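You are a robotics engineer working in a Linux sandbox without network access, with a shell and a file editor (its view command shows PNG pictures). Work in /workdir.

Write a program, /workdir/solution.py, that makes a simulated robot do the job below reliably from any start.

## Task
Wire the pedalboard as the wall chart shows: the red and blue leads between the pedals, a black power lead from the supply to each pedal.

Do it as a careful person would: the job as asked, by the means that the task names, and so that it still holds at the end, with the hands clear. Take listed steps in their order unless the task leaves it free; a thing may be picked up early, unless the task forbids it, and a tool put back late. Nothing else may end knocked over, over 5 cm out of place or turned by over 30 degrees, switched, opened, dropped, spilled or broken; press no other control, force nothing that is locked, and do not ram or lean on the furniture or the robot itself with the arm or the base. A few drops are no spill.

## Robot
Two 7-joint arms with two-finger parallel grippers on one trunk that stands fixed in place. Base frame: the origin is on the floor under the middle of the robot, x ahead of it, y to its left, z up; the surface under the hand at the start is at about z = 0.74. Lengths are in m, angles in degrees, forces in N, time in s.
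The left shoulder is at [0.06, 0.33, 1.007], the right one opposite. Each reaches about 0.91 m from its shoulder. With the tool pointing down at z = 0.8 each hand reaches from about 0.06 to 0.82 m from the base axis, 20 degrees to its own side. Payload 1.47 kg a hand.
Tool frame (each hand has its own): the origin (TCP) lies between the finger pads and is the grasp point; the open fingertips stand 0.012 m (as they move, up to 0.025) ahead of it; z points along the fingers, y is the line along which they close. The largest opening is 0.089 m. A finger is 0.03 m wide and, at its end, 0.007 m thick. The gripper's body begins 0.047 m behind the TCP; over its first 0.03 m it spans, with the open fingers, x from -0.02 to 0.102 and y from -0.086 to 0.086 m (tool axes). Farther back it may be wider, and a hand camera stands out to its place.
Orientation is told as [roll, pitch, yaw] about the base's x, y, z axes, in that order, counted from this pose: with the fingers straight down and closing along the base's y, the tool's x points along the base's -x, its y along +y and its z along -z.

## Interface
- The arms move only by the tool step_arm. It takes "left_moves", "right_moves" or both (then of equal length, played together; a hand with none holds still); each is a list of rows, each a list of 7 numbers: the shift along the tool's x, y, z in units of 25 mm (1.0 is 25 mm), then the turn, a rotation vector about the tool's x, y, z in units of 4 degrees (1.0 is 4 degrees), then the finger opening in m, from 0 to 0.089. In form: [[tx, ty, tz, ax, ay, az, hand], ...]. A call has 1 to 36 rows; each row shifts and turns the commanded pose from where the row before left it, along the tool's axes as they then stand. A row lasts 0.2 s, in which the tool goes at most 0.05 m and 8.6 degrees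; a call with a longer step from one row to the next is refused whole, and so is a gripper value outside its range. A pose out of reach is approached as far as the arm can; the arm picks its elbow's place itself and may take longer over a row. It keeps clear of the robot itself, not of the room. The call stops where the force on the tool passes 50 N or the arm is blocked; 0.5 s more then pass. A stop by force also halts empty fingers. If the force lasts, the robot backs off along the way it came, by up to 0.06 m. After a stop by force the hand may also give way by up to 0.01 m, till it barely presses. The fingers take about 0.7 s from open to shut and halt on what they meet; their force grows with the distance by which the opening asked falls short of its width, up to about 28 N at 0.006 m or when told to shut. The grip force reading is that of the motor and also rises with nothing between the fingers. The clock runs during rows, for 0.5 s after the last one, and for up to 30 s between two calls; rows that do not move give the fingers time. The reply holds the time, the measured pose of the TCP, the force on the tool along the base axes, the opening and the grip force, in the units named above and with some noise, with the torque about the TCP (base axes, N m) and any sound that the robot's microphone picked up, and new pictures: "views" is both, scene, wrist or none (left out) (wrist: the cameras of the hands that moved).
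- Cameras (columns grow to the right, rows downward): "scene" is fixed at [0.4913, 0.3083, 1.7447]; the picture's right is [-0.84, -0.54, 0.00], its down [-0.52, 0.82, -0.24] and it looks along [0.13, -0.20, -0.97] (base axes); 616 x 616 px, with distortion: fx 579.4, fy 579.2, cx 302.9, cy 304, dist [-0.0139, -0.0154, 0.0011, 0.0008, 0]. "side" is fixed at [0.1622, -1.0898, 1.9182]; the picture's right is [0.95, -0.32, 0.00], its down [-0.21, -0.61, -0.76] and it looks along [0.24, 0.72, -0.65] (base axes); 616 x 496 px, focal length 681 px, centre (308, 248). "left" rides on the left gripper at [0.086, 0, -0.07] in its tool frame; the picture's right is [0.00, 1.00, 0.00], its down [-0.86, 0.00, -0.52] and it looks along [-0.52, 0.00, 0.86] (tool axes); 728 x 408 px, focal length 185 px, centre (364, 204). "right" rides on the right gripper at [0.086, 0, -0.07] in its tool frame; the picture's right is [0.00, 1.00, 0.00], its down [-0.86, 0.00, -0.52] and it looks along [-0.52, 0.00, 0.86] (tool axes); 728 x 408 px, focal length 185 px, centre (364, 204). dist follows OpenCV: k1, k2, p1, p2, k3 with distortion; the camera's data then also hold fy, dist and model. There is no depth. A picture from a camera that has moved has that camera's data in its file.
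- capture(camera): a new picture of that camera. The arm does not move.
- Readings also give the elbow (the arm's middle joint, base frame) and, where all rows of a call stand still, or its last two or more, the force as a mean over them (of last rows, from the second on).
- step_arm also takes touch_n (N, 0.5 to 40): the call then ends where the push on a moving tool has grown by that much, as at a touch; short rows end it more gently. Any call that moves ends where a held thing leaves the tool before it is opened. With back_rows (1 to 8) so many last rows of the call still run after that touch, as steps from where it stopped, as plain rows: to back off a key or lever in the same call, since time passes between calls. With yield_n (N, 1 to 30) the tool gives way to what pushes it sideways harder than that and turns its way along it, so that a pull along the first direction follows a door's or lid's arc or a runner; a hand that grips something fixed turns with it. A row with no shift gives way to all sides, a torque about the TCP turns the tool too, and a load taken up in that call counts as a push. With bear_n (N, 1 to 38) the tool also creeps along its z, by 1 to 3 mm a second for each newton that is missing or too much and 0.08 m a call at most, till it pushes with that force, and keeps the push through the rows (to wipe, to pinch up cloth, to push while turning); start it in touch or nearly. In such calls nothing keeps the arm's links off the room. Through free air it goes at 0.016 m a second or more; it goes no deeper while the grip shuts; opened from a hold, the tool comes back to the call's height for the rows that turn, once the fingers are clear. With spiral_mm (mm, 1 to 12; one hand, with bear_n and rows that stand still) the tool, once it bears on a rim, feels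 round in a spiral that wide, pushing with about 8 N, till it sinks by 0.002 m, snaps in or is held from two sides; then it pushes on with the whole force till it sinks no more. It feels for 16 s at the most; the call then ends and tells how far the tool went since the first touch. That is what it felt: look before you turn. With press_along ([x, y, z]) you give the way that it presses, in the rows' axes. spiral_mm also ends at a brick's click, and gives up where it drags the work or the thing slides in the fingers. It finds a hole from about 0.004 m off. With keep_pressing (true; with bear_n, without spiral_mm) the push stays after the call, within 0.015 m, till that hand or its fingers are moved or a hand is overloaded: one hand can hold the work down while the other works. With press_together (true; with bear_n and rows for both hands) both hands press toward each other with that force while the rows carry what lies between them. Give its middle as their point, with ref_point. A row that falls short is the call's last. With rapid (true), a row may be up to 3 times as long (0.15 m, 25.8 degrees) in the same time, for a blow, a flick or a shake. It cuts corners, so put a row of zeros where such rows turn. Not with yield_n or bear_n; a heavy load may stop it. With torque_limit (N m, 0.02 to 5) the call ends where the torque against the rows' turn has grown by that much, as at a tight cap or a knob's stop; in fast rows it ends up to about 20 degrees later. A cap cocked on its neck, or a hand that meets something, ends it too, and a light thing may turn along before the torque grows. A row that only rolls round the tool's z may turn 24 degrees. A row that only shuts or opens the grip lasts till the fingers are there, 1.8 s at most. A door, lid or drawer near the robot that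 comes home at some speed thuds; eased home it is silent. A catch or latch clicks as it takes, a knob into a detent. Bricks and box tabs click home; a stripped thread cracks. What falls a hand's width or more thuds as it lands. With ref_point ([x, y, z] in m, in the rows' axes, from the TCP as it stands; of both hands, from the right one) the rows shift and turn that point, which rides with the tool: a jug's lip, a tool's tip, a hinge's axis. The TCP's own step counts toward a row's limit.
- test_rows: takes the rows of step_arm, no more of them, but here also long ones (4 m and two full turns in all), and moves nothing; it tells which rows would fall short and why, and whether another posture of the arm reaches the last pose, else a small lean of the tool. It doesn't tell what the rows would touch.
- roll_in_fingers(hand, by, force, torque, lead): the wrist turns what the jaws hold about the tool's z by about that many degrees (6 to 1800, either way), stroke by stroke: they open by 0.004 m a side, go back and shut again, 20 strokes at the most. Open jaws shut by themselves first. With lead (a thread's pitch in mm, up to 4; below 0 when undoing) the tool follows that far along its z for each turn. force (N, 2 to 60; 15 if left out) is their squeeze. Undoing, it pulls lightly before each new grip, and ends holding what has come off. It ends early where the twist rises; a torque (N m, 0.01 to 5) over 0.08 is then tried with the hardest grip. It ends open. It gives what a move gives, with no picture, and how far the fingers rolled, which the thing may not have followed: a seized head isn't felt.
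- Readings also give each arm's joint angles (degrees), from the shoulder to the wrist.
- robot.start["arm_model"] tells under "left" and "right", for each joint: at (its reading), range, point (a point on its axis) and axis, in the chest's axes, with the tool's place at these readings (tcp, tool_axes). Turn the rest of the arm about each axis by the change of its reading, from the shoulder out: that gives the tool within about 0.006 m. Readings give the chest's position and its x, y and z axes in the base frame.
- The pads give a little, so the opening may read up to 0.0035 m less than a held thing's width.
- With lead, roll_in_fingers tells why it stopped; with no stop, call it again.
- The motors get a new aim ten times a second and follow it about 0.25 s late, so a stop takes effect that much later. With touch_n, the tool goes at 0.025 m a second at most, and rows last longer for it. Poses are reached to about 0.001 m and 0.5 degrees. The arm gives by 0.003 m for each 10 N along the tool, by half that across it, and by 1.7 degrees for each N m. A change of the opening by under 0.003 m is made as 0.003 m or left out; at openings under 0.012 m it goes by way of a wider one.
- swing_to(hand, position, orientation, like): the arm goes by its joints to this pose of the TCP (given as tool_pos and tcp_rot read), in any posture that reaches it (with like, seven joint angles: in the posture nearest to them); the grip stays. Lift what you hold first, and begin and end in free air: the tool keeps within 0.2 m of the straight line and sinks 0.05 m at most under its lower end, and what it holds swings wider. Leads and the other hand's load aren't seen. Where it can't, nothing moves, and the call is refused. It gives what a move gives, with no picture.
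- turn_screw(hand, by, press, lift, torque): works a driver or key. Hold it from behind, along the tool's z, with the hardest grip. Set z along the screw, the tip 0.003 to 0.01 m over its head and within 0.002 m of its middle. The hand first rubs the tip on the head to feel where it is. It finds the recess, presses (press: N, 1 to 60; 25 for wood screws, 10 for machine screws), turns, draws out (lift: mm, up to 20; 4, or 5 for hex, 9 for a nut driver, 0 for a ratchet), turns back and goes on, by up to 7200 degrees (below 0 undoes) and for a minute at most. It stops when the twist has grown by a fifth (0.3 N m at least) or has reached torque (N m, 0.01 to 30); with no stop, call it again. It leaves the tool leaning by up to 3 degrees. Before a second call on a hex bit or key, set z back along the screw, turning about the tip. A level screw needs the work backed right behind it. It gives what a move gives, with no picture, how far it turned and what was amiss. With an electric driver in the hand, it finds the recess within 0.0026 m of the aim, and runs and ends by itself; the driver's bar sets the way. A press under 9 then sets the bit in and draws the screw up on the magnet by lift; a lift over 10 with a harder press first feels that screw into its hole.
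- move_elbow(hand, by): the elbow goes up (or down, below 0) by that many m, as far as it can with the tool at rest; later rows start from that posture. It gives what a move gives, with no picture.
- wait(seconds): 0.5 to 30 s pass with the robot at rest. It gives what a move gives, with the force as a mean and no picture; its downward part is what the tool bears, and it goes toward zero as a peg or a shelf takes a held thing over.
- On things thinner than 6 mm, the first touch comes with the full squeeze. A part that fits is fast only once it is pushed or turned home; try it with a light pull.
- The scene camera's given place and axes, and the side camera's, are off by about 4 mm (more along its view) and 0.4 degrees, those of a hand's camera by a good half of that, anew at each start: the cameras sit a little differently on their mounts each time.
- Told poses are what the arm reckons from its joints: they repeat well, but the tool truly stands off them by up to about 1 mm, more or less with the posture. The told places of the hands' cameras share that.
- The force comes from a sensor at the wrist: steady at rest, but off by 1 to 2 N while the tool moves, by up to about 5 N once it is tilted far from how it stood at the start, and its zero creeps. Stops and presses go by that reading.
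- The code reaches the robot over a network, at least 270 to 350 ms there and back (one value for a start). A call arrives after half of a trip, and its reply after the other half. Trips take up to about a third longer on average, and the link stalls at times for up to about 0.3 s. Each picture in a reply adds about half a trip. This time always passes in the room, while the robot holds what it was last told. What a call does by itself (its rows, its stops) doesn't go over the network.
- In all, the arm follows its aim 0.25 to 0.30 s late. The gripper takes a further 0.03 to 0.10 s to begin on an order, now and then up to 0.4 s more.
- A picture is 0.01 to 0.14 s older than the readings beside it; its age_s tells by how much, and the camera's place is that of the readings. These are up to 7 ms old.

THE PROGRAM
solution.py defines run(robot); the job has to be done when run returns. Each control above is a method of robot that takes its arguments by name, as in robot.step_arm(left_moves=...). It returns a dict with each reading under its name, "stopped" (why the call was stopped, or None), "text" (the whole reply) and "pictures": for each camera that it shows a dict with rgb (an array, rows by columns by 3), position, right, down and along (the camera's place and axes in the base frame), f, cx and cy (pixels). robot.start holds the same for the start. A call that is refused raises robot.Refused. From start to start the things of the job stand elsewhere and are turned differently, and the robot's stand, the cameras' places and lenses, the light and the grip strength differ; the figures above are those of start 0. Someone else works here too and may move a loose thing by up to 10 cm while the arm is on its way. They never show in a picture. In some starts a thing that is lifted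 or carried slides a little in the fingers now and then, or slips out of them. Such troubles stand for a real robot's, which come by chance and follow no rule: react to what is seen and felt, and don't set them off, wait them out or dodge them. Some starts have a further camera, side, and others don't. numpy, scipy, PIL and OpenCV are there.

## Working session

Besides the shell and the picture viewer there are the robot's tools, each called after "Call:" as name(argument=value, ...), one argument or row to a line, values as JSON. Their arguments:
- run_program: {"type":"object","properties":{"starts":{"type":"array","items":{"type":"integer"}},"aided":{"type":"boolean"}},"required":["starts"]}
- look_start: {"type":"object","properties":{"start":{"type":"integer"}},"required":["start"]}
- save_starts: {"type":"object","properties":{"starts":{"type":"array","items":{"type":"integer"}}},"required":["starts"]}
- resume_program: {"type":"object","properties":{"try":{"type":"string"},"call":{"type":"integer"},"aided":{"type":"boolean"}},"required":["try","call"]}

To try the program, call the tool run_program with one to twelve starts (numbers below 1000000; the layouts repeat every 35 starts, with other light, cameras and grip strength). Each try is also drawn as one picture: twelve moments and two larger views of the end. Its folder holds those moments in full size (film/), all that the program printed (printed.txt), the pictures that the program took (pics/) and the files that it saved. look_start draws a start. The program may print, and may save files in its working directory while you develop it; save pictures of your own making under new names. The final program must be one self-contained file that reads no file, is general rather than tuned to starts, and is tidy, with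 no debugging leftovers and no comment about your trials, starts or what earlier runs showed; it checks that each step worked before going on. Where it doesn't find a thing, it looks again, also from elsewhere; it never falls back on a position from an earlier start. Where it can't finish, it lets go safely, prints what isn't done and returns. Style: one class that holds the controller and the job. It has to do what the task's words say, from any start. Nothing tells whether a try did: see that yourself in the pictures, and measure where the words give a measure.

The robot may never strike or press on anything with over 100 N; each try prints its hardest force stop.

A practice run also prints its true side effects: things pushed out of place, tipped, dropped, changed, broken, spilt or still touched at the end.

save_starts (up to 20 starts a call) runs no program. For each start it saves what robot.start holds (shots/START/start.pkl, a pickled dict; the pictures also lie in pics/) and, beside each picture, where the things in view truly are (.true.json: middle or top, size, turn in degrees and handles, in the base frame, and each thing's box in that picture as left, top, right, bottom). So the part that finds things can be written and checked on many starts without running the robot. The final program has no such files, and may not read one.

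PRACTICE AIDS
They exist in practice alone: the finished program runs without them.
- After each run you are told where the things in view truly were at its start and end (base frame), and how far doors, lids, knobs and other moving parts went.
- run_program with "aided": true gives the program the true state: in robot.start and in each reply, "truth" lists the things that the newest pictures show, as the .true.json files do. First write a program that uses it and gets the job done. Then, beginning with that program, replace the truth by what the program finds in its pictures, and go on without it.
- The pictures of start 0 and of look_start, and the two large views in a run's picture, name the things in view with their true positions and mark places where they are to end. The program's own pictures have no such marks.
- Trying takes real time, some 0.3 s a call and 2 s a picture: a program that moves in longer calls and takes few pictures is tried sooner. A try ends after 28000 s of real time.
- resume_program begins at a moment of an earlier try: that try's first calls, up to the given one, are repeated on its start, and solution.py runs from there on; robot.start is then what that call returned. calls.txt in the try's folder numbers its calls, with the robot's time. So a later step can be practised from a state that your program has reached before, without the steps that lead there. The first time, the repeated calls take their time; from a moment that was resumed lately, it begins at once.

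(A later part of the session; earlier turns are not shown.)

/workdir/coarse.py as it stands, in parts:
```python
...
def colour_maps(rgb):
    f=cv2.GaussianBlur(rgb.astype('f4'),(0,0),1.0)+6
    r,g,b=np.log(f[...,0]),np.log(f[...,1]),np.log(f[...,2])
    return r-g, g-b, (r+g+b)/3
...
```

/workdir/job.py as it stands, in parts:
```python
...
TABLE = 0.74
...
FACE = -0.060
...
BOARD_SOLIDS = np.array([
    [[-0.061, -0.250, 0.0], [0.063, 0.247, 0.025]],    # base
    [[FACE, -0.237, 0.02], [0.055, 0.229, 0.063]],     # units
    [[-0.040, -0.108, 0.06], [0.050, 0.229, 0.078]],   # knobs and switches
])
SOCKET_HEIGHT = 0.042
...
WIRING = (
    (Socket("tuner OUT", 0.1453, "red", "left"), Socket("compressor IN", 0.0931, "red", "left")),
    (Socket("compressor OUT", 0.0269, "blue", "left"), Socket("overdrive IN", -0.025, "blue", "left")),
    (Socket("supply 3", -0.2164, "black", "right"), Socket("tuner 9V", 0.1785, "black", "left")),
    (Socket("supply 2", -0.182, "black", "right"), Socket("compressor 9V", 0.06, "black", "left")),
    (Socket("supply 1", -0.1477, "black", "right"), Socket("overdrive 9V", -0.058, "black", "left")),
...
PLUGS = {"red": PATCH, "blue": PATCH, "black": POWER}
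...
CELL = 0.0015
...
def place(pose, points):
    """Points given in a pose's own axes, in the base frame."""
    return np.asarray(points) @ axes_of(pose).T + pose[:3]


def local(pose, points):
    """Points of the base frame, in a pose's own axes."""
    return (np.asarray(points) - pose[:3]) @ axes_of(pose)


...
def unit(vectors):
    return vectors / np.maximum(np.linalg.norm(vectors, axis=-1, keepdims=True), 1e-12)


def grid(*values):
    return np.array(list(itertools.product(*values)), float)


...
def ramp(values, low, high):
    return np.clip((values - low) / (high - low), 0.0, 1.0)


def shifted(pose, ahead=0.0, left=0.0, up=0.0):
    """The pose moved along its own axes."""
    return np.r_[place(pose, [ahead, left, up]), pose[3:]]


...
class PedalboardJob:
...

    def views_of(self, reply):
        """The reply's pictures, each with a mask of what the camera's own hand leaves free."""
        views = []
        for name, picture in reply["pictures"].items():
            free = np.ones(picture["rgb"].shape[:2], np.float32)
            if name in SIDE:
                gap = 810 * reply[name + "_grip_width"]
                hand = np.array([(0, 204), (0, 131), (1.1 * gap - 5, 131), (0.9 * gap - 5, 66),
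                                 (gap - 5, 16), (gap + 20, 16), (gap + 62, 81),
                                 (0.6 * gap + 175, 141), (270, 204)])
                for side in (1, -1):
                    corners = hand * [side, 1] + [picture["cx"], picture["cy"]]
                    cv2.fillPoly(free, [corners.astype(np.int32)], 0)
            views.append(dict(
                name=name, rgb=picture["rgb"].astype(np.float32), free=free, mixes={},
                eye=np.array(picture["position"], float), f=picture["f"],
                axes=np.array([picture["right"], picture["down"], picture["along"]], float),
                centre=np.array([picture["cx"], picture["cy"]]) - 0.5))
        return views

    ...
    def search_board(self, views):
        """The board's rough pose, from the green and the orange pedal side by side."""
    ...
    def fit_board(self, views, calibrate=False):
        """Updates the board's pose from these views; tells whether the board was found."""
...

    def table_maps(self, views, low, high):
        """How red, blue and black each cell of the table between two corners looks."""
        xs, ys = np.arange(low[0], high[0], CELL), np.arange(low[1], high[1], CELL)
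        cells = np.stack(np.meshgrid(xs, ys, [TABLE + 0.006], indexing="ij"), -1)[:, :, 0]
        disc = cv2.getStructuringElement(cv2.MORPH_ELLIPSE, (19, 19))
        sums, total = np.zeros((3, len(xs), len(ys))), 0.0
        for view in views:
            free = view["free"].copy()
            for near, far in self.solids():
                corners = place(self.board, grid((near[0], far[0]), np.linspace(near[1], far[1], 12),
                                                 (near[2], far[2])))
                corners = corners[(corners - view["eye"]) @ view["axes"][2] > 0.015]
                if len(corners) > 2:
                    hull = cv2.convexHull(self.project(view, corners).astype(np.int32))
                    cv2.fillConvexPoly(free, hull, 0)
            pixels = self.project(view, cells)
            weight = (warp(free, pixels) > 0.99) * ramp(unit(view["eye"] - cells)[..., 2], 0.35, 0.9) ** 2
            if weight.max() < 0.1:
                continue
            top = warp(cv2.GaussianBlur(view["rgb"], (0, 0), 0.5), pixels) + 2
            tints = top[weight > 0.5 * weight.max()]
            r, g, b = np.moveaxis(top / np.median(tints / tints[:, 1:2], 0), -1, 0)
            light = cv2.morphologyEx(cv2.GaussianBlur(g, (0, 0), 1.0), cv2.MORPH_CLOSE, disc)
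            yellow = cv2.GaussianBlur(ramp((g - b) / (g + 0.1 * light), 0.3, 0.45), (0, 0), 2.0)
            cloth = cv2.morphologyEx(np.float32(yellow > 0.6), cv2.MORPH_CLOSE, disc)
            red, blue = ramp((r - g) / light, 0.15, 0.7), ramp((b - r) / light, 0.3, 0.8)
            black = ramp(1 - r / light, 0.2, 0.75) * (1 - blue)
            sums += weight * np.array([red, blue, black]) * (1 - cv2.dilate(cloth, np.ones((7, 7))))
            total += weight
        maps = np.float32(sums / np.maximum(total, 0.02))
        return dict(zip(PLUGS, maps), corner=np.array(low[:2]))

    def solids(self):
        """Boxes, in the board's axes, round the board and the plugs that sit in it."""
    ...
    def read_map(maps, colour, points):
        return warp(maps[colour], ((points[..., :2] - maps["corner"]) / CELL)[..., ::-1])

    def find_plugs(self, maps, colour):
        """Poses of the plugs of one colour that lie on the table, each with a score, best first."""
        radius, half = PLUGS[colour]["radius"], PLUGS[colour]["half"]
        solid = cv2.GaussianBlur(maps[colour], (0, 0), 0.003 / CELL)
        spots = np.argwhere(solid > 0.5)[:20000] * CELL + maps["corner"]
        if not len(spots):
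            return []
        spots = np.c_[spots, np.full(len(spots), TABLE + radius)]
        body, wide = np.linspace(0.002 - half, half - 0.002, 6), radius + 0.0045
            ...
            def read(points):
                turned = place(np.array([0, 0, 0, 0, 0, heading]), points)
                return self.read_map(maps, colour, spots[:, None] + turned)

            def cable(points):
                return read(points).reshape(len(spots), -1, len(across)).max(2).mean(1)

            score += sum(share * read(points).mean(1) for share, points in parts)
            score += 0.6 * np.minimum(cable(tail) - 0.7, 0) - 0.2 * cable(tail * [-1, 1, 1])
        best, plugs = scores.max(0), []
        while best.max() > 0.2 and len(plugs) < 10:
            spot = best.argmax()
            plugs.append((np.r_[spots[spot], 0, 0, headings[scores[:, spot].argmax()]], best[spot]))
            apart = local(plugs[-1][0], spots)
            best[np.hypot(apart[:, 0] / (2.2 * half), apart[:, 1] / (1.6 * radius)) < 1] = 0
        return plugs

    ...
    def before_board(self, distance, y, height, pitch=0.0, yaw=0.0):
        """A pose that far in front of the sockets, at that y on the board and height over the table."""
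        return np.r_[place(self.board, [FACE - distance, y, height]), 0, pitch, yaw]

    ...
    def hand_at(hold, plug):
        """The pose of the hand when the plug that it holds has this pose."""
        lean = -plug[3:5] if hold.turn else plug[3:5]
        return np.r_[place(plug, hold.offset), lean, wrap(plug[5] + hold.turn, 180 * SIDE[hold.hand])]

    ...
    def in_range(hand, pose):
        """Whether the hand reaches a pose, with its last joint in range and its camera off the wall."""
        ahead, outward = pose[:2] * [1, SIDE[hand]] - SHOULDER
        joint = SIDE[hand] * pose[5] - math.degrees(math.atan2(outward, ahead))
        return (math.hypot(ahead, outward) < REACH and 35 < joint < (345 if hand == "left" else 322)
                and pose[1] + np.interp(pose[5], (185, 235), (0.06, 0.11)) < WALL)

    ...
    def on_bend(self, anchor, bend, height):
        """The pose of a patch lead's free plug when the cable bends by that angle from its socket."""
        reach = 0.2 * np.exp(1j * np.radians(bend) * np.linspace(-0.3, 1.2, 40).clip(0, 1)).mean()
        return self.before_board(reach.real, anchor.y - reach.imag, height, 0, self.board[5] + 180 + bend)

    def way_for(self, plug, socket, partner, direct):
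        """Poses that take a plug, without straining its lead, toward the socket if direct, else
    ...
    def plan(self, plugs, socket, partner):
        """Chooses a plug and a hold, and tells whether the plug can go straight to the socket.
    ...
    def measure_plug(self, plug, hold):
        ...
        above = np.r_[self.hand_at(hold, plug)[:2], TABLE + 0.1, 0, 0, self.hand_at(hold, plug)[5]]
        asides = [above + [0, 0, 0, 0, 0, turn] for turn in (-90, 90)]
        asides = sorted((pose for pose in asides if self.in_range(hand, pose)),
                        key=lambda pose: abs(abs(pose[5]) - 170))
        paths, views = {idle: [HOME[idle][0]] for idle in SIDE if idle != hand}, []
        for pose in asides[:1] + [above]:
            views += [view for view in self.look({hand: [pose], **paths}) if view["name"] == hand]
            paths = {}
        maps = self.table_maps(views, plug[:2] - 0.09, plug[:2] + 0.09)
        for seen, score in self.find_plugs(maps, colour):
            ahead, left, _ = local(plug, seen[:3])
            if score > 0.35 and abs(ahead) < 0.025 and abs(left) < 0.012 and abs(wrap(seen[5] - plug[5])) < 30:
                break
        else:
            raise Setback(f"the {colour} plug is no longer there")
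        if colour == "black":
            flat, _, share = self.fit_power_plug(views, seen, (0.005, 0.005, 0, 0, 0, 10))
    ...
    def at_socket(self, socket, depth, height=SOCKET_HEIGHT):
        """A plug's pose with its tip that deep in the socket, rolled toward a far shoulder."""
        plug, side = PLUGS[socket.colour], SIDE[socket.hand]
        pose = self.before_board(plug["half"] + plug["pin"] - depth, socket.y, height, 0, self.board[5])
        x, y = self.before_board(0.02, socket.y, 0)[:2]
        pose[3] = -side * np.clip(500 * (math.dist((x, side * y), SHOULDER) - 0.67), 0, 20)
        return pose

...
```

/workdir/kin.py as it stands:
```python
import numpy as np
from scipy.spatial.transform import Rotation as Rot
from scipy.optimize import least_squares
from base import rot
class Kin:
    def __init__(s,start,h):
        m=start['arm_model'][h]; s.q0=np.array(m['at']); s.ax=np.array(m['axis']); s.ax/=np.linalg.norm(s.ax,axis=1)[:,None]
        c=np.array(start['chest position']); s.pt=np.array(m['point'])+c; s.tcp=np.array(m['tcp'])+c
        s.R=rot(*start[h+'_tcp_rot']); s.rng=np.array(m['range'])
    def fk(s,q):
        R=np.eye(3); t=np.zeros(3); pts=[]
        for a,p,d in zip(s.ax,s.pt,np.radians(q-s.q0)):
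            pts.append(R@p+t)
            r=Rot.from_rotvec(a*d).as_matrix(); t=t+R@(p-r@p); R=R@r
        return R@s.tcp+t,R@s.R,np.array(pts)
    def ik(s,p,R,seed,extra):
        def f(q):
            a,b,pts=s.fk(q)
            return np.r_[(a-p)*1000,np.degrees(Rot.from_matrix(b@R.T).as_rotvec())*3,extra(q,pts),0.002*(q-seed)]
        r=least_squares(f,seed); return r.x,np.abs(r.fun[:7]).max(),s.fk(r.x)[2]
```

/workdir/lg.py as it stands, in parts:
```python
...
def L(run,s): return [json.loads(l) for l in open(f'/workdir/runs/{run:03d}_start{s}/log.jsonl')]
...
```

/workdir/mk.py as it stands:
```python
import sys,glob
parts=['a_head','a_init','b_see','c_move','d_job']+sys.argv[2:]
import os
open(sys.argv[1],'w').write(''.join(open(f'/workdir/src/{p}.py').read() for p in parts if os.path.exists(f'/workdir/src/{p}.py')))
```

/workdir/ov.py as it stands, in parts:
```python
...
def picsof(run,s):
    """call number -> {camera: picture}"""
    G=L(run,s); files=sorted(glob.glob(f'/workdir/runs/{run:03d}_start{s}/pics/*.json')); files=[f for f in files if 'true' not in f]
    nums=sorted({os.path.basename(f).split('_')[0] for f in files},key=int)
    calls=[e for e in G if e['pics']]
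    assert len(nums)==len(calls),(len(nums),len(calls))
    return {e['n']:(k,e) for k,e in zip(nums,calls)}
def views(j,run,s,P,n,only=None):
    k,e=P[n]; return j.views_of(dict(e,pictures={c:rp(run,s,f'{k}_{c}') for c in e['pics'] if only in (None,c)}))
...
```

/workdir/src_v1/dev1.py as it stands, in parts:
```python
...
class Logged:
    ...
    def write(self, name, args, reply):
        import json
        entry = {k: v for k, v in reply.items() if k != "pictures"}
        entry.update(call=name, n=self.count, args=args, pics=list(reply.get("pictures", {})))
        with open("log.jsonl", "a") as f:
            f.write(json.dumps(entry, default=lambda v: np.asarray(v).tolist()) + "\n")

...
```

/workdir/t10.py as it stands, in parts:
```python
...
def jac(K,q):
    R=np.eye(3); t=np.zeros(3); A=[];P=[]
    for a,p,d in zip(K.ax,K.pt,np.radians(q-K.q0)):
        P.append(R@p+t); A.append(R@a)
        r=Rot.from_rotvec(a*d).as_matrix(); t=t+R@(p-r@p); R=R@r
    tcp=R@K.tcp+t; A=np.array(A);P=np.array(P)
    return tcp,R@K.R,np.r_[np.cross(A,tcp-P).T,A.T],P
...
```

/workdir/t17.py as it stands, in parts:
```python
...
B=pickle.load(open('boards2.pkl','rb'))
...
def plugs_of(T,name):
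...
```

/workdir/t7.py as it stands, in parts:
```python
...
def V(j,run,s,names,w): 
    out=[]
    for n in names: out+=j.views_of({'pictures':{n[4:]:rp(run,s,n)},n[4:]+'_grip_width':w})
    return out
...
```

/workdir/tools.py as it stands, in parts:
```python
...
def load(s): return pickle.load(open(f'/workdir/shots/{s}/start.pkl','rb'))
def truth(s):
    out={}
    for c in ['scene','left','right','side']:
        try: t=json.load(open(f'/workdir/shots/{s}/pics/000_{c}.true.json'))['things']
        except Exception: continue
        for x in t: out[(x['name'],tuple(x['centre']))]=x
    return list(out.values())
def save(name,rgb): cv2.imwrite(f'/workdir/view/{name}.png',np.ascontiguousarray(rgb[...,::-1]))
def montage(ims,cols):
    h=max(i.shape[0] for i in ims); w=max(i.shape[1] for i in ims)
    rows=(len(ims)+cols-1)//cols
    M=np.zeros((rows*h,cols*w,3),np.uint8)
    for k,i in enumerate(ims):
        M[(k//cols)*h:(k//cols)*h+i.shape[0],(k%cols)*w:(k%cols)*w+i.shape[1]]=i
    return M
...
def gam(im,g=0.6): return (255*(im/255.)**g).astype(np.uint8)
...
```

```bash
cd /workdir && python lg.py 13 70 104 141 | grep -v feel | cut -c1-150; python lg.py 13 13 276 281| cut -c1-150; python - <<'E'
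from lg import *
for s,ns in ((70,range(124,142)),(13,range(277,282))):
    G=L(13,s)
    for n in ns: print(s,n,G[n]['call'][:5],np.round(G[n]['left_joint angles']).astype(int).tolist(),G[n]['left_elbow'])
G=L(13,70); print([e['text'][:400] for e in G if e['n']==123 or (e['stopped'] and 'left the' in e['stopped'])])
E
```

```text
104 234 step_ 23 L [603, 58, 850] [0, 0, -177] F [0, 0, 0] J7 3 e 120 c 110  
       refit [723.5 90.1 740.0 0.0 0.0 3.0] [-3.6 -0.4 0.0 0.0 0.0 0.3] (61, 0.6224489795918368)
105 236 step_ 5 L [609, 59, 802] [0, 0, -177] F [0, 0, 0] J7 1 e 110 c 101  
106 238 step_ 12 L [616, 59, 802] [0, 0, -177] F [0, 0, 0] J7 2 e 112 c 103 5 (left hand): the force on the tool changed by as much as w 
107 242 step_ 3 L [625, 60, 805] [0, 0, -177] F [-1, 0, 0] J7 2 e 116 c 106 3 (left hand): it sank and bears again, or is held from two  
108 243 step_ 4 L [625, 60, 805] [0, 0, -177] F [-1, 0, 0] J7 3 e 117 c 107 3 (left hand): the force on the tool changed by as much as w 
109 244 step_ 2 L [626, 60, 805] [0, -1, -177] F [-14, 2, 4] J7 3 e 118 c 107  
110 246 step_ 2 L [625, 60, 805] [0, 0, -177] F [3, -2, -3] J7 2 e 117 c 107  
111 248 step_ 1 L [626, 60, 805] [0, 0, -177] F [0, 0, 0] J7 3 e 117 c 107  
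112 249 step_ 1 L [625, 60, 805] [0, 0, -177] F [-1, -2, 0] J7 2 e 117 c 107  
       regrip
113 250 step_ 4 L [627, 60, 806] [0, -1, -177] F [-1, -1, 1] J7 2 e 119 c 109 3 (left hand): the force on the tool changed by as much as w 
114 252 step_ 2 L [627, 60, 806] [-1, -1, -177] F [-12, 2, 4] J7 3 e 119 c 108  
115 253 step_ 2 L [627, 61, 808] [0, 0, -177] F [-1, -1, 1] J7 3 e 119 c 109  
116 255 step_ 1 L [628, 63, 810] [0, 0, -177] F [0, 0, 0] J7 3 e 119 c 109  
117 257 step_ 1 L [629, 62, 810] [0, 0, -177] F [0, 1, 2] J7 3 e 120 c 110  
       regrip
118 258 step_ 4 L [630, 60, 810] [0, 0, -177] F [0, 0, 2] J7 3 e 121 c 110 4 (left hand): the force on the tool changed by as much as w 
119 260 step_ 2 L [635, 61, 810] [0, 0, -177] F [-2, -1, 5] J7 3 e 123 c 112  
120 261 step_ 2 L [638, 62, 810] [0, 0, -177] F [-1, -1, 3] J7 3 e 124 c 113  
121 262 step_ 2 L [642, 62, 810] [0, 0, -177] F [0, 1, 1] J7 3 e 124 c 114  
122 263 step_ 2 L [645, 63, 810] [0, 0, -177] F [0, 0, 0] J7 3 e 126 c 115  
123 265 step_ 2 L [648, 62, 810] [0, 0, -177] F [0, 0, 0] J7 4 e 126 c 116  
124 266 step_ 2 L [650, 64, 810] [0, 0, -177] F [0, 0, 0] J7 4 e 128 c 117  
125 267 step_ 2 L [650, 63, 811] [0, -1, -177] F [-8, 2, 2] J7 4 e 128 c 117  
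126 268 step_ 2 L [650, 64, 811] [0, 0, -177] F [0, 0, 0] J7 4 e 128 c 117  
127 273 step_ 16 L [605, 62, 812] [0, 0, -177] F [0, 0, 0] J7 3 e 119 c 109  
128 279 step_ 27 L [456, 43, 787] [0, -4, 41] F [0, 0, 0] J7 -114 e 183 c 162  
129 280 step_ 1 L [456, 43, 788] [0, -4, 41] F [0, 0, 0] J7 -114 e 183 c 162  
130 282 step_ 5 L [452, 39, 868] [0, -4, 41] F [0, 0, 0] J7 -107 e 227 c 200  
       SETBACK the blue plug slipped out of the fingers
       socket overdrive IN
131 287 step_ 19 LR [580, 310, 979] [0, 0, -180] F [0, 0, 0] J7 -15 e 228 c 238  
132 289 step_ 6 LR [527, 210, 952] [0, 5, -180] F [0, 0, 0] J7 -1 e 225 c 221  
133 291 step_ 3 LR [472, 128, 952] [0, 5, 180] F [0, 0, 0] J7 4 e 200 c 188  
       chosen
       SETBACK no loose blue plug is in sight and in reach
       socket overdrive IN
134 295 step_ 6 LR [580, 309, 981] [0, 0, 180] F [0, 0, 0] J7 -14 e 235 c 244  
135 296 swing 0  [580, 309, 981] [0, 0, 180] F [0, 0, 0] J7 -14 e 235 c 244  
136 299 step_ 7 LR [577, 233, 952] [0, 5, -180] F [0, 0, 0] J7 -6 e 216 c 217  
137 302 step_ 4 LR [471, 149, 952] [0, 5, -180] F [0, 0, 0] J7 4 e 213 c 203  
       chosen
       SETBACK no loose blue plug is in sight and in reach
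       socket overdrive IN
138 306 step_ 6 LR [580, 310, 980] [0, 0, 180] F [0, 0, 0] J7 -13 e 240 c 249  
139 309 step_ 7 LR [556, 251, 953] [0, 5, 180] F [0, 0, 0] J7 -3 e 252 c 252  
140 311 step_ 4 LR [469, 167, 953] [0, 5, 180] F [0, 0, 0] J7 3 e 223 c 214  
       chosen
       SETBACK no loose blue plug is in sight and in reach
141 314 step_ 6 LR [553, 278, 975] [0, 2, -179] F [0, 1, 0] J7 16 e 375 c 362 6 (left hand): the arm was blocked (forearm on something out 
276 665 step_ 2 L [588, 81, 804] [0, 0, -179] F [0, -2, -4] J7 1 e 137 c 127  
277 667 step_ 1 L [588, 81, 804] [0, 0, -179] F [0, 0, 0] J7 1 e 138 c 128  
278 669 step_ 4 L [588, 81, 870] [0, 0, -179] F [0, 0, 0] J7 5 e 154 c 143  
279 671 step_ 7 LR [580, 309, 981] [0, 0, -180] F [1, 0, 0] J7 -11 e 247 c 254  
280 674 step_ 9 LR [501, 308, 953] [0, 5, -180] F [1, 0, 0] J7 19 e 417 c 403  
281 676 step_ 4 LR [476, 284, 954] [0, 5, -180] F [-1, -1, 1] J7 25 e 428 c 409 3 (left hand): the arm was blocked (forearm on something out 
70 124 step_ [58, 58, -53, 75, 47, 69, 4] [0.2389, 0.1281, 1.133]
70 125 step_ [57, 59, -53, 75, 47, 70, 4] [0.2402, 0.1289, 1.1321]
70 126 step_ [58, 58, -53, 76, 47, 69, 4] [0.2381, 0.128, 1.134]
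70 127 step_ [66, 52, -55, 89, 46, 64, 3] [0.1999, 0.119, 1.163]
70 128 step_ [75, 25, -38, 124, 18, 37, -114] [0.1322, 0.1832, 1.255]
70 129 step_ [75, 25, -38, 124, 18, 37, -115] [0.1322, 0.183, 1.2561]
70 130 step_ [82, 14, -46, 122, 8, 48, -107] [0.1121, 0.2279, 1.282]
70 131 step_ [65, 25, -74, 103, 25, 72, -15] [0.163, 0.228, 1.267]
70 132 step_ [102, 20, -93, 120, 22, 58, -2] [0.0911, 0.225, 1.2841]
70 133 step_ [122, 27, -103, 124, 28, 60, 5] [0.0389, 0.2, 1.2741]
70 134 step_ [64, 23, -72, 103, 24, 71, -14] [0.1618, 0.2351, 1.2701]
70 135 swing [64, 23, -72, 103, 24, 71, -14] [0.1618, 0.2351, 1.2701]
70 136 step_ [77, 23, -74, 110, 25, 61, -7] [0.1391, 0.216, 1.2701]
70 137 step_ [125, 24, -107, 126, 26, 59, 5] [0.0399, 0.2139, 1.2801]
70 138 step_ [63, 22, -70, 103, 22, 71, -14] [0.1621, 0.2409, 1.272]
70 139 step_ [83, 14, -78, 116, 16, 57, -3] [0.121, 0.2529, 1.2881]
70 140 step_ [129, 23, -112, 128, 24, 58, 3] [0.0361, 0.223, 1.2839]
70 141 step_ [115, -12, -104, 112, -13, 64, 16] [0.1371, 0.3759, 1.2909]
13 277 step_ [65, 45, -49, 97, 40, 57, 2] [0.195, 0.138, 1.1899]
13 278 step_ [66, 39, -52, 95, 34, 63, 5] [0.1821, 0.1549, 1.2139]
13 279 step_ [62, 20, -68, 103, 20, 70, -12] [0.1599, 0.247, 1.2749]
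13 280 step_ [72, -19, -64, 128, -22, 57, 20] [0.0811, 0.4171, 1.2911]
13 281 step_ [68, -23, -57, 133, -24, 58, 26] [0.068, 0.4289, 1.2879]
['time_s: 264.7\nleft_tool_pos: [0.6477, 0.0625, 0.8105]\nleft_tcp_rot: [-0.2, -0.3, -177.2]\nleft_wrist_force: [0.1, 0.4, -0.2]\nleft_ft_torque: [-0.07, 0.02, 0.0]\nleft_grip_width: 0.0\nleft_grip_force: 22.5\nleft_joint angles: [58.1, 58.2, -53.3, 76.3, 47.0, 68.7, 4.0]\nleft_elbow: [0.2361, 0.1269, 1.135]\nright_tool_pos: [0.6205, -0.38, 0.98]\nright_tcp_rot: [-0.1, 0.2, 180.0]\nright_wrist_force: [0.0, -0.']
```

```bash
cd /workdir && cat > t18.py <<'E'
from t10 import *
from tools import load,truth
from job import *
import pickle,sys
exec(open('t17.py').read().split('for s in range(35)')[0].split('import pickle')[1])
K=Kin(load(0),'left')
def follow(q,a,b,log,tag):
    n=math.ceil(max(np.linalg.norm((b-a)[:3])/0.02,np.linalg.norm((b-a)[3:])/5,1))
    for there in np.linspace(a,b,n+1)[1:]:
        for it in range(2):
            p,R,J,P=jac(K,q); q=q+np.degrees(np.linalg.pinv(J)@np.r_[there[:3]-p,Rot.from_matrix(rot(*there[3:])@R.T).as_rotvec()])
        log.append((0.83*P[3,1]+0.17*P[5,1],P[3,1],abs(q[1]),abs(q[6]),P[3,2],q[5],q[4],tag))
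    return q
def test(home,ey,cap,layouts):
    q0,e,pts=K.ik(home[:3],rot(0,0,180),np.array([60,35,-60,100,30,70,0.]),lambda q,pts:np.array([300*(pts[3,1]-ey)]))
    log=[]
    for s in layouts:
        j=PedalboardJob(R); b=B[s]; j.board=np.array([b[0],b[1],0.74,0,0,np.degrees(b[2])]); T=truth(s)
        blacks=sorted([p for p in plugs_of(T,'power plug') if p[1]>0.1],key=lambda p:-p[0])
        for k,lead in enumerate(WIRING):
            for so,pa in (lead,lead[::-1]):
                if so.hand=='left':
                    if so.colour=='black': p=blacks[k-2].copy(); p[1]=min(p[1],0.365); P=[p]
                    elif pa in j.seated: P=[j.on_bend(pa,(10,45)[s%2],0.007)]
                    else: P=sorted(plugs_of(T,so.colour+' patch plug'), key=lambda plug: abs(local(j.board, plug[:3])[1] - so.y + 0.05))
                    p,h,d=j.plan(P,so,pa); g=j.hand_at(h,p); ab=np.r_[g[:2],0.84,0,0,g[5]]
                    asides=sorted((x for x in (ab+[0,0,0,0,0,t] for t in (-90,90)) if j.in_range('left',x)),key=lambda x:abs(x[5]-170))
                    left=min(0.17,cap-j.board[1])
                    W=[home,j.before_board(0.1,left,0.213,5,180),j.before_board(0.19,left-0.08,0.213,5,180)]+asides[:1]+[ab,g]+[j.hand_at(h,x) for x in j.way_for(p,so,pa,d)+([j.at_socket(so,-0.015,0.09),j.at_socket(so,0.01)] if d else [])]
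                    W+=[shifted(W[-1],up=0.08),home]
                    q=q0.copy()
                    for i,(a,b_) in enumerate(zip(W,W[1:])): q=follow(q,a,b_,log,(s,so.name,i,len(W)))
                j.seated.add(so)
    A=np.array([l[:7] for l in log])
    print(home[:3],ey,q0,'cmax %.3f'%A[:,0].max(),log[A[:,0].argmax()][7],'emin %.3f'%A[:,1].min(),log[A[:,1].argmin()][7],'J2min %d J7max %d zmin %.2f J6 %d..%d'%(A[:,2].min(),A[:,3].max(),A[:,4].min(),A[:,5].min(),A[:,5].max()))
np.set_printoptions(precision=2)
for home,ey in (((0.58,0.31,0.98),0.215),((0.58,0.31,0.98),0.17),((0.58,0.28,0.96),0.16),((0.58,0.28,0.96),0.13)):
    test(np.r_[home,0,0,180],ey,0.30,(2,3,8,13,19,24,10,31,0))
E
python t18.py
```

```text
[0.58 0.31 0.98] 0.215 [ 66.54  27.91 -77.18 102.21  28.49  73.27 -17.96] cmax 0.417 (10, 'compressor IN', 11, 13) emin 0.057 (8, 'compressor OUT', 4, 13) J2min 0 J7max 156 zmin 1.09 J6 22..85
[0.58 0.31 0.98] 0.17 [ 69.08  40.25 -87.32 100.93  40.98  80.   -26.07] cmax 0.293 (13, 'compressor IN', 6, 14) emin 0.042 (8, 'compressor OUT', 4, 13) J2min 6 J7max 163 zmin 1.07 J6 24..93
[0.58 0.28 0.96] 0.16 [ 71.69  41.24 -85.5  102.64  42.32  77.62 -23.46] cmax 0.341 (13, 'compressor IN', 6, 14) emin 0.043 (8, 'compressor OUT', 4, 13) J2min 0 J7max 163 zmin 1.07 J6 23..92
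[0.58 0.28 0.96] 0.13 [ 71.65  51.51 -92.35 101.54  51.78  84.7  -28.9 ] cmax 0.197 (24, 'tuner 9V', 9, 12) emin 0.035 (8, 'compressor OUT', 4, 13) J2min 30 J7max 176 zmin 1.05 J6 37..100
```

```bash
cd /workdir && sed -i 's/^for home,ey in .*/for home,ey in (((0.58,0.31,0.98),0.155),):/' t18.py && sed -i 's/W+=\[shifted(W\[-1\],up=0.08),home\]/W+=[shifted(W[-1],up=0.14)]\n                    if so.name=="tuner 9V": q=q0.copy(); q=follow(q,W[0],W[1],log,(s,"idle",0)); q=follow(q,W[1],W[2],log,(s,"idle",1)); q=follow(q,W[2],W[0],log,(s,"idle",2))/' t18.py && python t18.py; cat t7.py | head -30; cat > sv.py <<'E'
from ov import *
import sys
def state(run,s,upto):
    j=J(); P=picsof(run,s); ks=list(P)
    j.board=j.search_board(views(j,run,s,P,0)); j.fit_board(views(j,run,s,P,ks[1])+views(j,run,s,P,ks[2]),True)
    names=[]
    for l in open(f'runs/{run:03d}_start{s}/notes.txt'):
        w=l.split()
        if w[2]=='socket' and int(w[0])<upto: names.append(' '.join(w[3:]))
    S={x.name:x for p in WIRING for x in p}
    j.seated={S[n] for n in names if n!=names[-1]}
    return j,P
def show(j,maps,plugs=()):
    im=(np.dstack([maps['red']+maps['black'],maps['black'],maps['blue']+maps['black']]).clip(0,1)*255).astype('u1')
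    im=np.ascontiguousarray(im)
    for p,sc in plugs:
        a=((p[:2]-maps['corner'])/CELL)[::-1]; b=((place(p,[0.035,0,0])[:2]-maps['corner'])/CELL)[::-1]
        cv2.line(im,tuple(a.astype(int)),tuple(b.astype(int)),(0,255,0))
    return np.ascontiguousarray(im[::-1,::-1])
if __name__=='__main__':
    run,s=int(sys.argv[1]),int(sys.argv[2]); ims=[]
    for a in sys.argv[3:]:
        n,col=a.split(':'); n=int(n)
        j,P=state(run,s,n); V=views(j,run,s,P,n-1)+views(j,run,s,P,n); j.fit_board(V)
        maps=j.table_maps(V,(j.board[0]-0.45,-0.5),(j.board[0]+0.05,0.56)); F=j.find_plugs(maps,col)
        print(n,[(np.round(p[[0,1,5]]*[1e3,1e3,1]).tolist(),round(float(sc),2)) for p,sc in F])
        ims+=[show(j,maps,F),gam(V[2 if V[2]['name']=='left' else 3]['rgb'].astype('u1'))[:333]]
    save('a',montage(ims,2))
E
python sv.py 13 70 37:red 133:blue
```

```text
[0.58 0.31 0.98] 0.155 [ 69.04  45.16 -90.64 100.4   45.59  83.18 -28.86] cmax 0.221 (13, 'compressor IN', 6, 13) emin 0.038 (8, 'compressor OUT', 4, 12) J2min 19 J7max 168 zmin 1.06 J6 30..97
from tools import *; from job import *; import time, types
np.set_printoptions(linewidth=200,suppress=True,precision=2)
def J(): return PedalboardJob(types.SimpleNamespace(start={}))
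def V(j,run,s,names,w): 
    out=[]
    for n in names: out+=j.views_of({'pictures':{n[4:]:rp(run,s,n)},n[4:]+'_grip_width':w})
    return out
if __name__=='__main__':
  for s in (35,37,38,42,45,52,53,57,61,64,66,67):
    j=J(); A=V(j,8,s,('001_left','001_right'),0.089)
    T=json.load(open(f'runs/008_start{s}/log.json'))[0]['truth']; o=''
    v=A[1]; P=np.array([t['centre'] for t in T if t['name']=='power lead'])
    tab=np.median(np.stack([sample(v['rgb'][...,k],j.project(v,grid(np.linspace(.4,.5,9),np.linspace(-.1,.3,20),[.74]))) for k in range(3)],1),0)
    o+=str(tab)
    for nm in ('red patch plug','blue patch plug','power plug'):
        P=np.array([t['centre'] for t in T if t['name']==nm]); P=P[np.argsort(P[:,1])]
        c=P[0]+(0.01 if 'patch' in nm else 0)*unit(P[-1]-P[0])
        o+=' '+str(np.array([sample(v['rgb'][...,k],j.project(v,c[None]))[0] for k in range(3)])/tab)
    print(s,o)Traceback (most recent call last):
  File "/workdir/sv.py", line 24, in <module>
    j,P=state(run,s,n); V=views(j,run,s,P,n-1)+views(j,run,s,P,n); j.fit_board(V)
        ~~~~~^^^^^^^^^
  File "/workdir/sv.py", line 4, in state
    j=J(); P=picsof(run,s); ks=list(P)
  File "/workdir/t7.py", line 3, in J
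    def J(): return PedalboardJob(types.SimpleNamespace(start={}))
                    ~~~~~~~~~~~~~^^^^^^^^^^^^^^^^^^^^^^^^^^^^^^^^^
  File "/workdir/job.py", line 120, in __init__
    self.aim = {hand: self.pose(hand) for hand in SIDE}
                      ~~~~~~~~~^^^^^^
  File "/workdir/job.py", line 469, in pose
    pose = np.r_[self.now[hand + "_tool_pos"], self.now[hand + "_tcp_rot"]]
                 ~~~~~~~~^^^^^^^^^^^^^^^^^^^^
KeyError: 'left_tool_pos'
```

View /workdir/view/a.png

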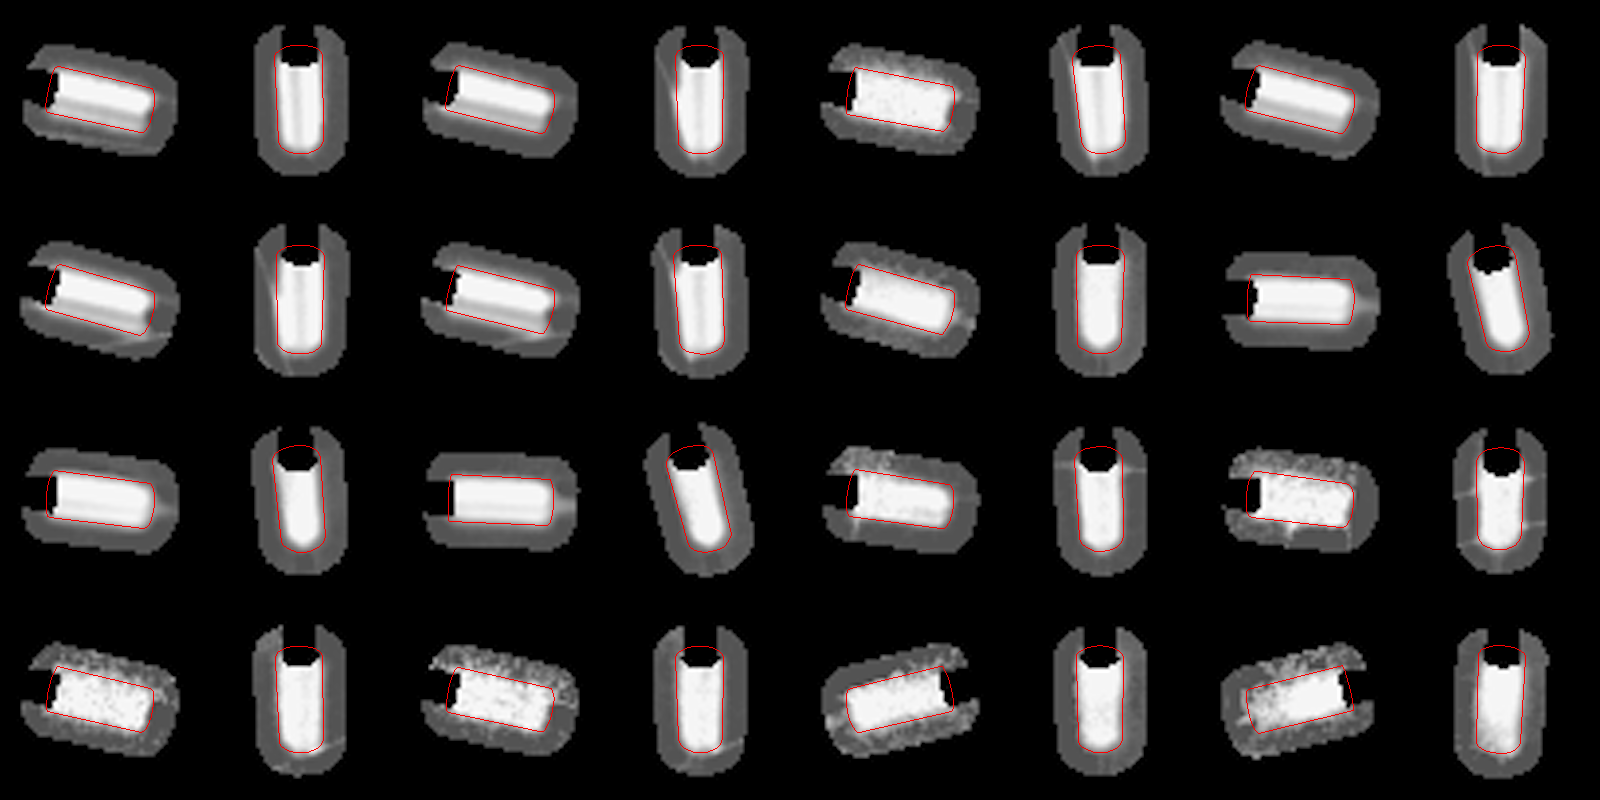

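```bash
cd /workdir && sed -i 's/types.SimpleNamespace(start={})/types.SimpleNamespace(start=load(0))/' t7.py && python sv.py 13 70 37:red 133:blue
```

```text
37 [([468.0, 146.0, 228.0], 0.28)]
133 [([732.0, -486.0, 264.0], 0.38), ([732.0, -444.0, 96.0], 0.34), ([549.0, 66.0, 234.0], 0.27)]
```

View /workdir/view/a.png

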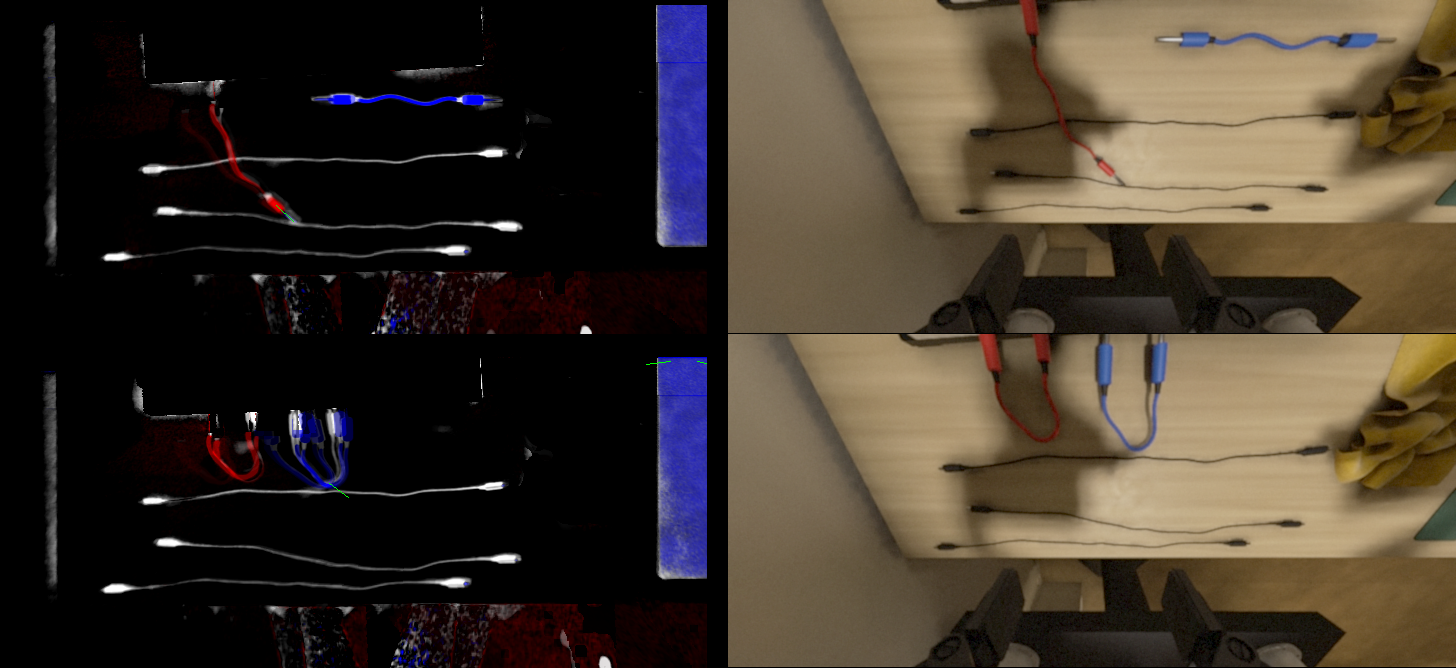

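```bash
cd /workdir && python - <<'E'
p='/workdir/src/b_see.py'; s=open(p).read()
s=s.replace('''    def table_maps(self, views, low, high):
        """How red, blue and black each cell of the table between two corners looks."""
        xs, ys = np.arange(low[0], high[0], CELL), np.arange(low[1], high[1], CELL)
        cells = np.stack(np.meshgrid(xs, ys, [TABLE + 0.006], indexing="ij"), -1)[:, :, 0]
''','''    def colour_maps(self, views, low, high, height=0.007):
        """How red, blue and black each cell between two corners looks, at a height over the table.

        The board is left out, and so are the plugs in it that stand over that height."""
        xs, ys = np.arange(low[0], high[0], CELL), np.arange(low[1], high[1], CELL)
        cells = np.stack(np.meshgrid(xs, ys, [TABLE + height], indexing="ij"), -1)[:, :, 0]
''')
s=s.replace("for near, far in self.solids():","for near, far in self.solids() if height < SOCKET_HEIGHT else BOARD_SOLIDS:")
s=s.replace("ramp(unit(view[\"eye\"] - cells)[..., 2], 0.35, 0.9) ** 2","ramp(unit(view[\"eye\"] - cells)[..., 2], 0.3, 1.0) ** self.sharp")
s=s.replace("if weight.max() < 0.1:","if weight.max() < 0.01:").replace("tints = top[weight > 0.5 * weight.max()]","tints = top[weight > 0.2 * weight.max()]").replace("np.maximum(total, 0.02)","np.maximum(total, 1e-4)")
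a=s.index('    def find_plugs'); b=s.index('        best, plugs = scores.max(0), []')
s=s[:a]+'''    def plug_scores(self, maps, colour, spots, heading):
        """How well the map shows a plug's body, with a cable behind it, at each spot."""
        radius, half = PLUGS[colour]["radius"], PLUGS[colour]["half"]
        across = np.arange(-0.006, 0.0061, CELL)

        def read(along, aside):
            turned = place(np.array([0, 0, 0, 0, 0, heading]), grid(along, aside, [0]))
            return self.read_map(maps, colour, spots[:, None] + turned).reshape(len(spots), len(along), -1)

        body, tail = np.linspace(0.002 - half, half - 0.002, 6), half + np.array([0.012, 0.019, 0.026, 0.033])
        parts = ((1.0, body, radius - 0.002), (-0.6, body, radius + 0.0045),
                 (-0.4, (half + 0.004, half + 0.007), 0.0045), (-0.25, (-half - 0.012, -half - 0.02), 0.0065))
        behind, ahead = (read(sign * tail, across).max(2).mean(1) for sign in (-1, 1))
        return (sum(share * read(along, (-aside, aside)).mean((1, 2)) for share, along, aside in parts)
                + 0.6 * np.minimum(behind - 0.7, 0) - 0.2 * ahead)

    def find_plugs(self, maps, colour):
        """Poses of the plugs of one colour that lie on the table, each with a score, best first."""
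        radius, half = PLUGS[colour]["radius"], PLUGS[colour]["half"]
        solid = cv2.GaussianBlur(maps[colour], (0, 0), 0.003 / CELL)
        spots = np.argwhere(solid > 0.5)[:20000] * CELL + maps["corner"]
        if not len(spots):
            return []
        spots = np.c_[spots, np.full(len(spots), TABLE + radius)]
        headings = np.arange(0, 360, 6.0)
        scores = np.array([self.plug_scores(maps, colour, spots, heading) for heading in headings])
'''+s[b:]
s=s.replace("    def views_of(self, reply):","    sharp = 4\n\n    def views_of(self, reply):")
open(p,'w').write(s)
E
sed -i 's/self.table_maps(/self.colour_maps(/' src/d_job.py; sed -i 's/table_maps/colour_maps/' sv.py; python mk.py job.py
cat > ev.py <<'E'
from sv import *
NAME={'red':'red patch plug','blue':'blue patch plug','black':'power plug'}
def surveys(run,s):
    j,P=state(run,s,10**6); G=L(run,s); S={x.name:x for p in WIRING for x in p}
    for n in P:
        if n-1 in P and n>5 and len(P[n][1]['pics'])==2 and len(P[n-1][1]['pics'])==2 and P[n][1]['left_grip_width']>0.08 and P[n][1]['right_grip_width']>0.08 and P[n-1][1]['left_tool_pos'][2]>0.9 and not P[n][1]['stopped']:
            V=views(j,run,s,P,n-1)+views(j,run,s,P,n); j.fit_board(V)
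            T={tuple(t['centre']):t for k in (n-1,n) for t in P[k][1].get('truth',[])}.values()
            T=[t for t in T if 'plug' in t['name']]
            gaps={}
            for so in S.values():
                for t in T:
                    l=local(j.board,t['centre'])
                    if abs(l[1]-so.y)<0.008 and l[2]>0.03 and t['name']==NAME[so.colour] and FACE-l[0]<0.06: gaps[so]=FACE-l[0]-(0.005 if so.colour!='black' else 0.0135)
            j.seated=set(gaps)
            yield j,n,V,T,gaps
if __name__=='__main__':
  R={}
  for run,s in eval(sys.argv[1]):
    for j,n,V,T,gaps in surveys(run,s):
      for sharp in eval(sys.argv[2]):
        j.sharp=sharp
        maps=j.colour_maps(V,(j.board[0]-0.4,-0.4),(j.board[0],0.56))
        for col in NAME:
            TT=[t for t in T if t['name']==NAME[col] and t['centre'][2]<0.768]
            if not TT: continue
            F=j.find_plugs(maps,col); used=set(); r=R.setdefault((sharp,col),[[],[]])
            for t in TT:
                m=[i for i,(p,sc) in enumerate(F) if math.dist(place(p,[0.01*(col!='black'),0,0])[:2],t['centre'][:2])<0.012]
                used|=set(m); r[0].append((round(float(F[m[0]][1]),2) if m else 0,s,n))
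            r[1]+=[(round(float(sc),2),s,n,int(p[0]*1e3),int(p[1]*1e3)) for i,(p,sc) in enumerate(F) if i not in used][:1]
  for k,(t,f) in sorted(R.items()): print(k,len(t),'med %.2f'%np.median([x[0] for x in t]),'low',sorted(t)[:5],'false',sorted(f)[::-1][:3])
E
time python ev.py "[(13,70),(13,13)]" "(2,5,9)"
```

```text
(2, 'black') 101 med 0.73 low [(0.35, 70, 40), (0.38, 70, 133), (0.49, 13, 80), (0.49, 70, 137), (0.5, 13, 235)] false [(0.53, 13, 111, 588, 237), (0.5, 13, 155, 469, 84), (0.48, 13, 189, 589, 236)]
(2, 'blue') 18 med 0.84 low [(0.52, 13, 111), (0.63, 70, 98), (0.78, 70, 40), (0.79, 70, 8), (0.8, 70, 40)] false [(0.32, 13, 40, 556, 21), (0.32, 13, 9, 556, 21), (0.31, 13, 80, 557, 22)]
(2, 'red') 8 med 0.67 low [(0.32, 70, 37), (0.49, 13, 40), (0.58, 70, 40), (0.62, 13, 54), (0.71, 70, 8)] false [(0.33, 70, 8, 588, 318), (0.31, 13, 9, 547, 362), (0.22, 13, 54, 530, 296)]
(5, 'black') 101 med 0.72 low [(0.35, 70, 40), (0.38, 70, 133), (0.45, 13, 80), (0.48, 13, 235), (0.49, 70, 137)] false [(0.62, 13, 111, 588, 239), (0.59, 13, 138, 589, 237), (0.57, 13, 172, 589, 237)]
(5, 'blue') 18 med 0.84 low [(0.65, 13, 111), (0.73, 70, 98), (0.79, 70, 8), (0.8, 70, 40), (0.81, 70, 40)] false [(0.32, 13, 80, 557, 22), (0.32, 13, 40, 556, 24), (0.31, 13, 54, 556, 21)]
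(5, 'red') 8 med 0.72 low [(0.33, 70, 37), (0.57, 13, 40), (0.68, 70, 40), (0.72, 70, 8), (0.73, 13, 9)] false [(0.38, 70, 8, 588, 321), (0.32, 13, 9, 541, 401), (0.29, 70, 37, 522, 207)]
(9, 'black') 101 med 0.72 low [(0.35, 70, 40), (0.42, 70, 133), (0.43, 13, 80), (0.48, 13, 235), (0.49, 70, 137)] false [(0.68, 13, 155, 589, 176), (0.64, 13, 172, 587, 176), (0.64, 13, 111, 588, 239)]
(9, 'blue') 18 med 0.86 low [(0.74, 13, 111), (0.78, 70, 98), (0.79, 70, 8), (0.82, 70, 40), (0.83, 70, 37)] false [(0.39, 70, 98, 630, 102), (0.36, 13, 111, 462, 140), (0.33, 13, 40, 556, 24)]
(9, 'red') 8 med 0.76 low [(0.34, 70, 37), (0.59, 13, 40), (0.72, 70, 40), (0.75, 13, 9), (0.76, 70, 8)] false [(0.39, 70, 8, 588, 322), (0.35, 70, 37, 522, 207), (0.31, 13, 54, 572, 294)]
real	0m31.873s
user	0m31.001s
sys	0m0.587s
```

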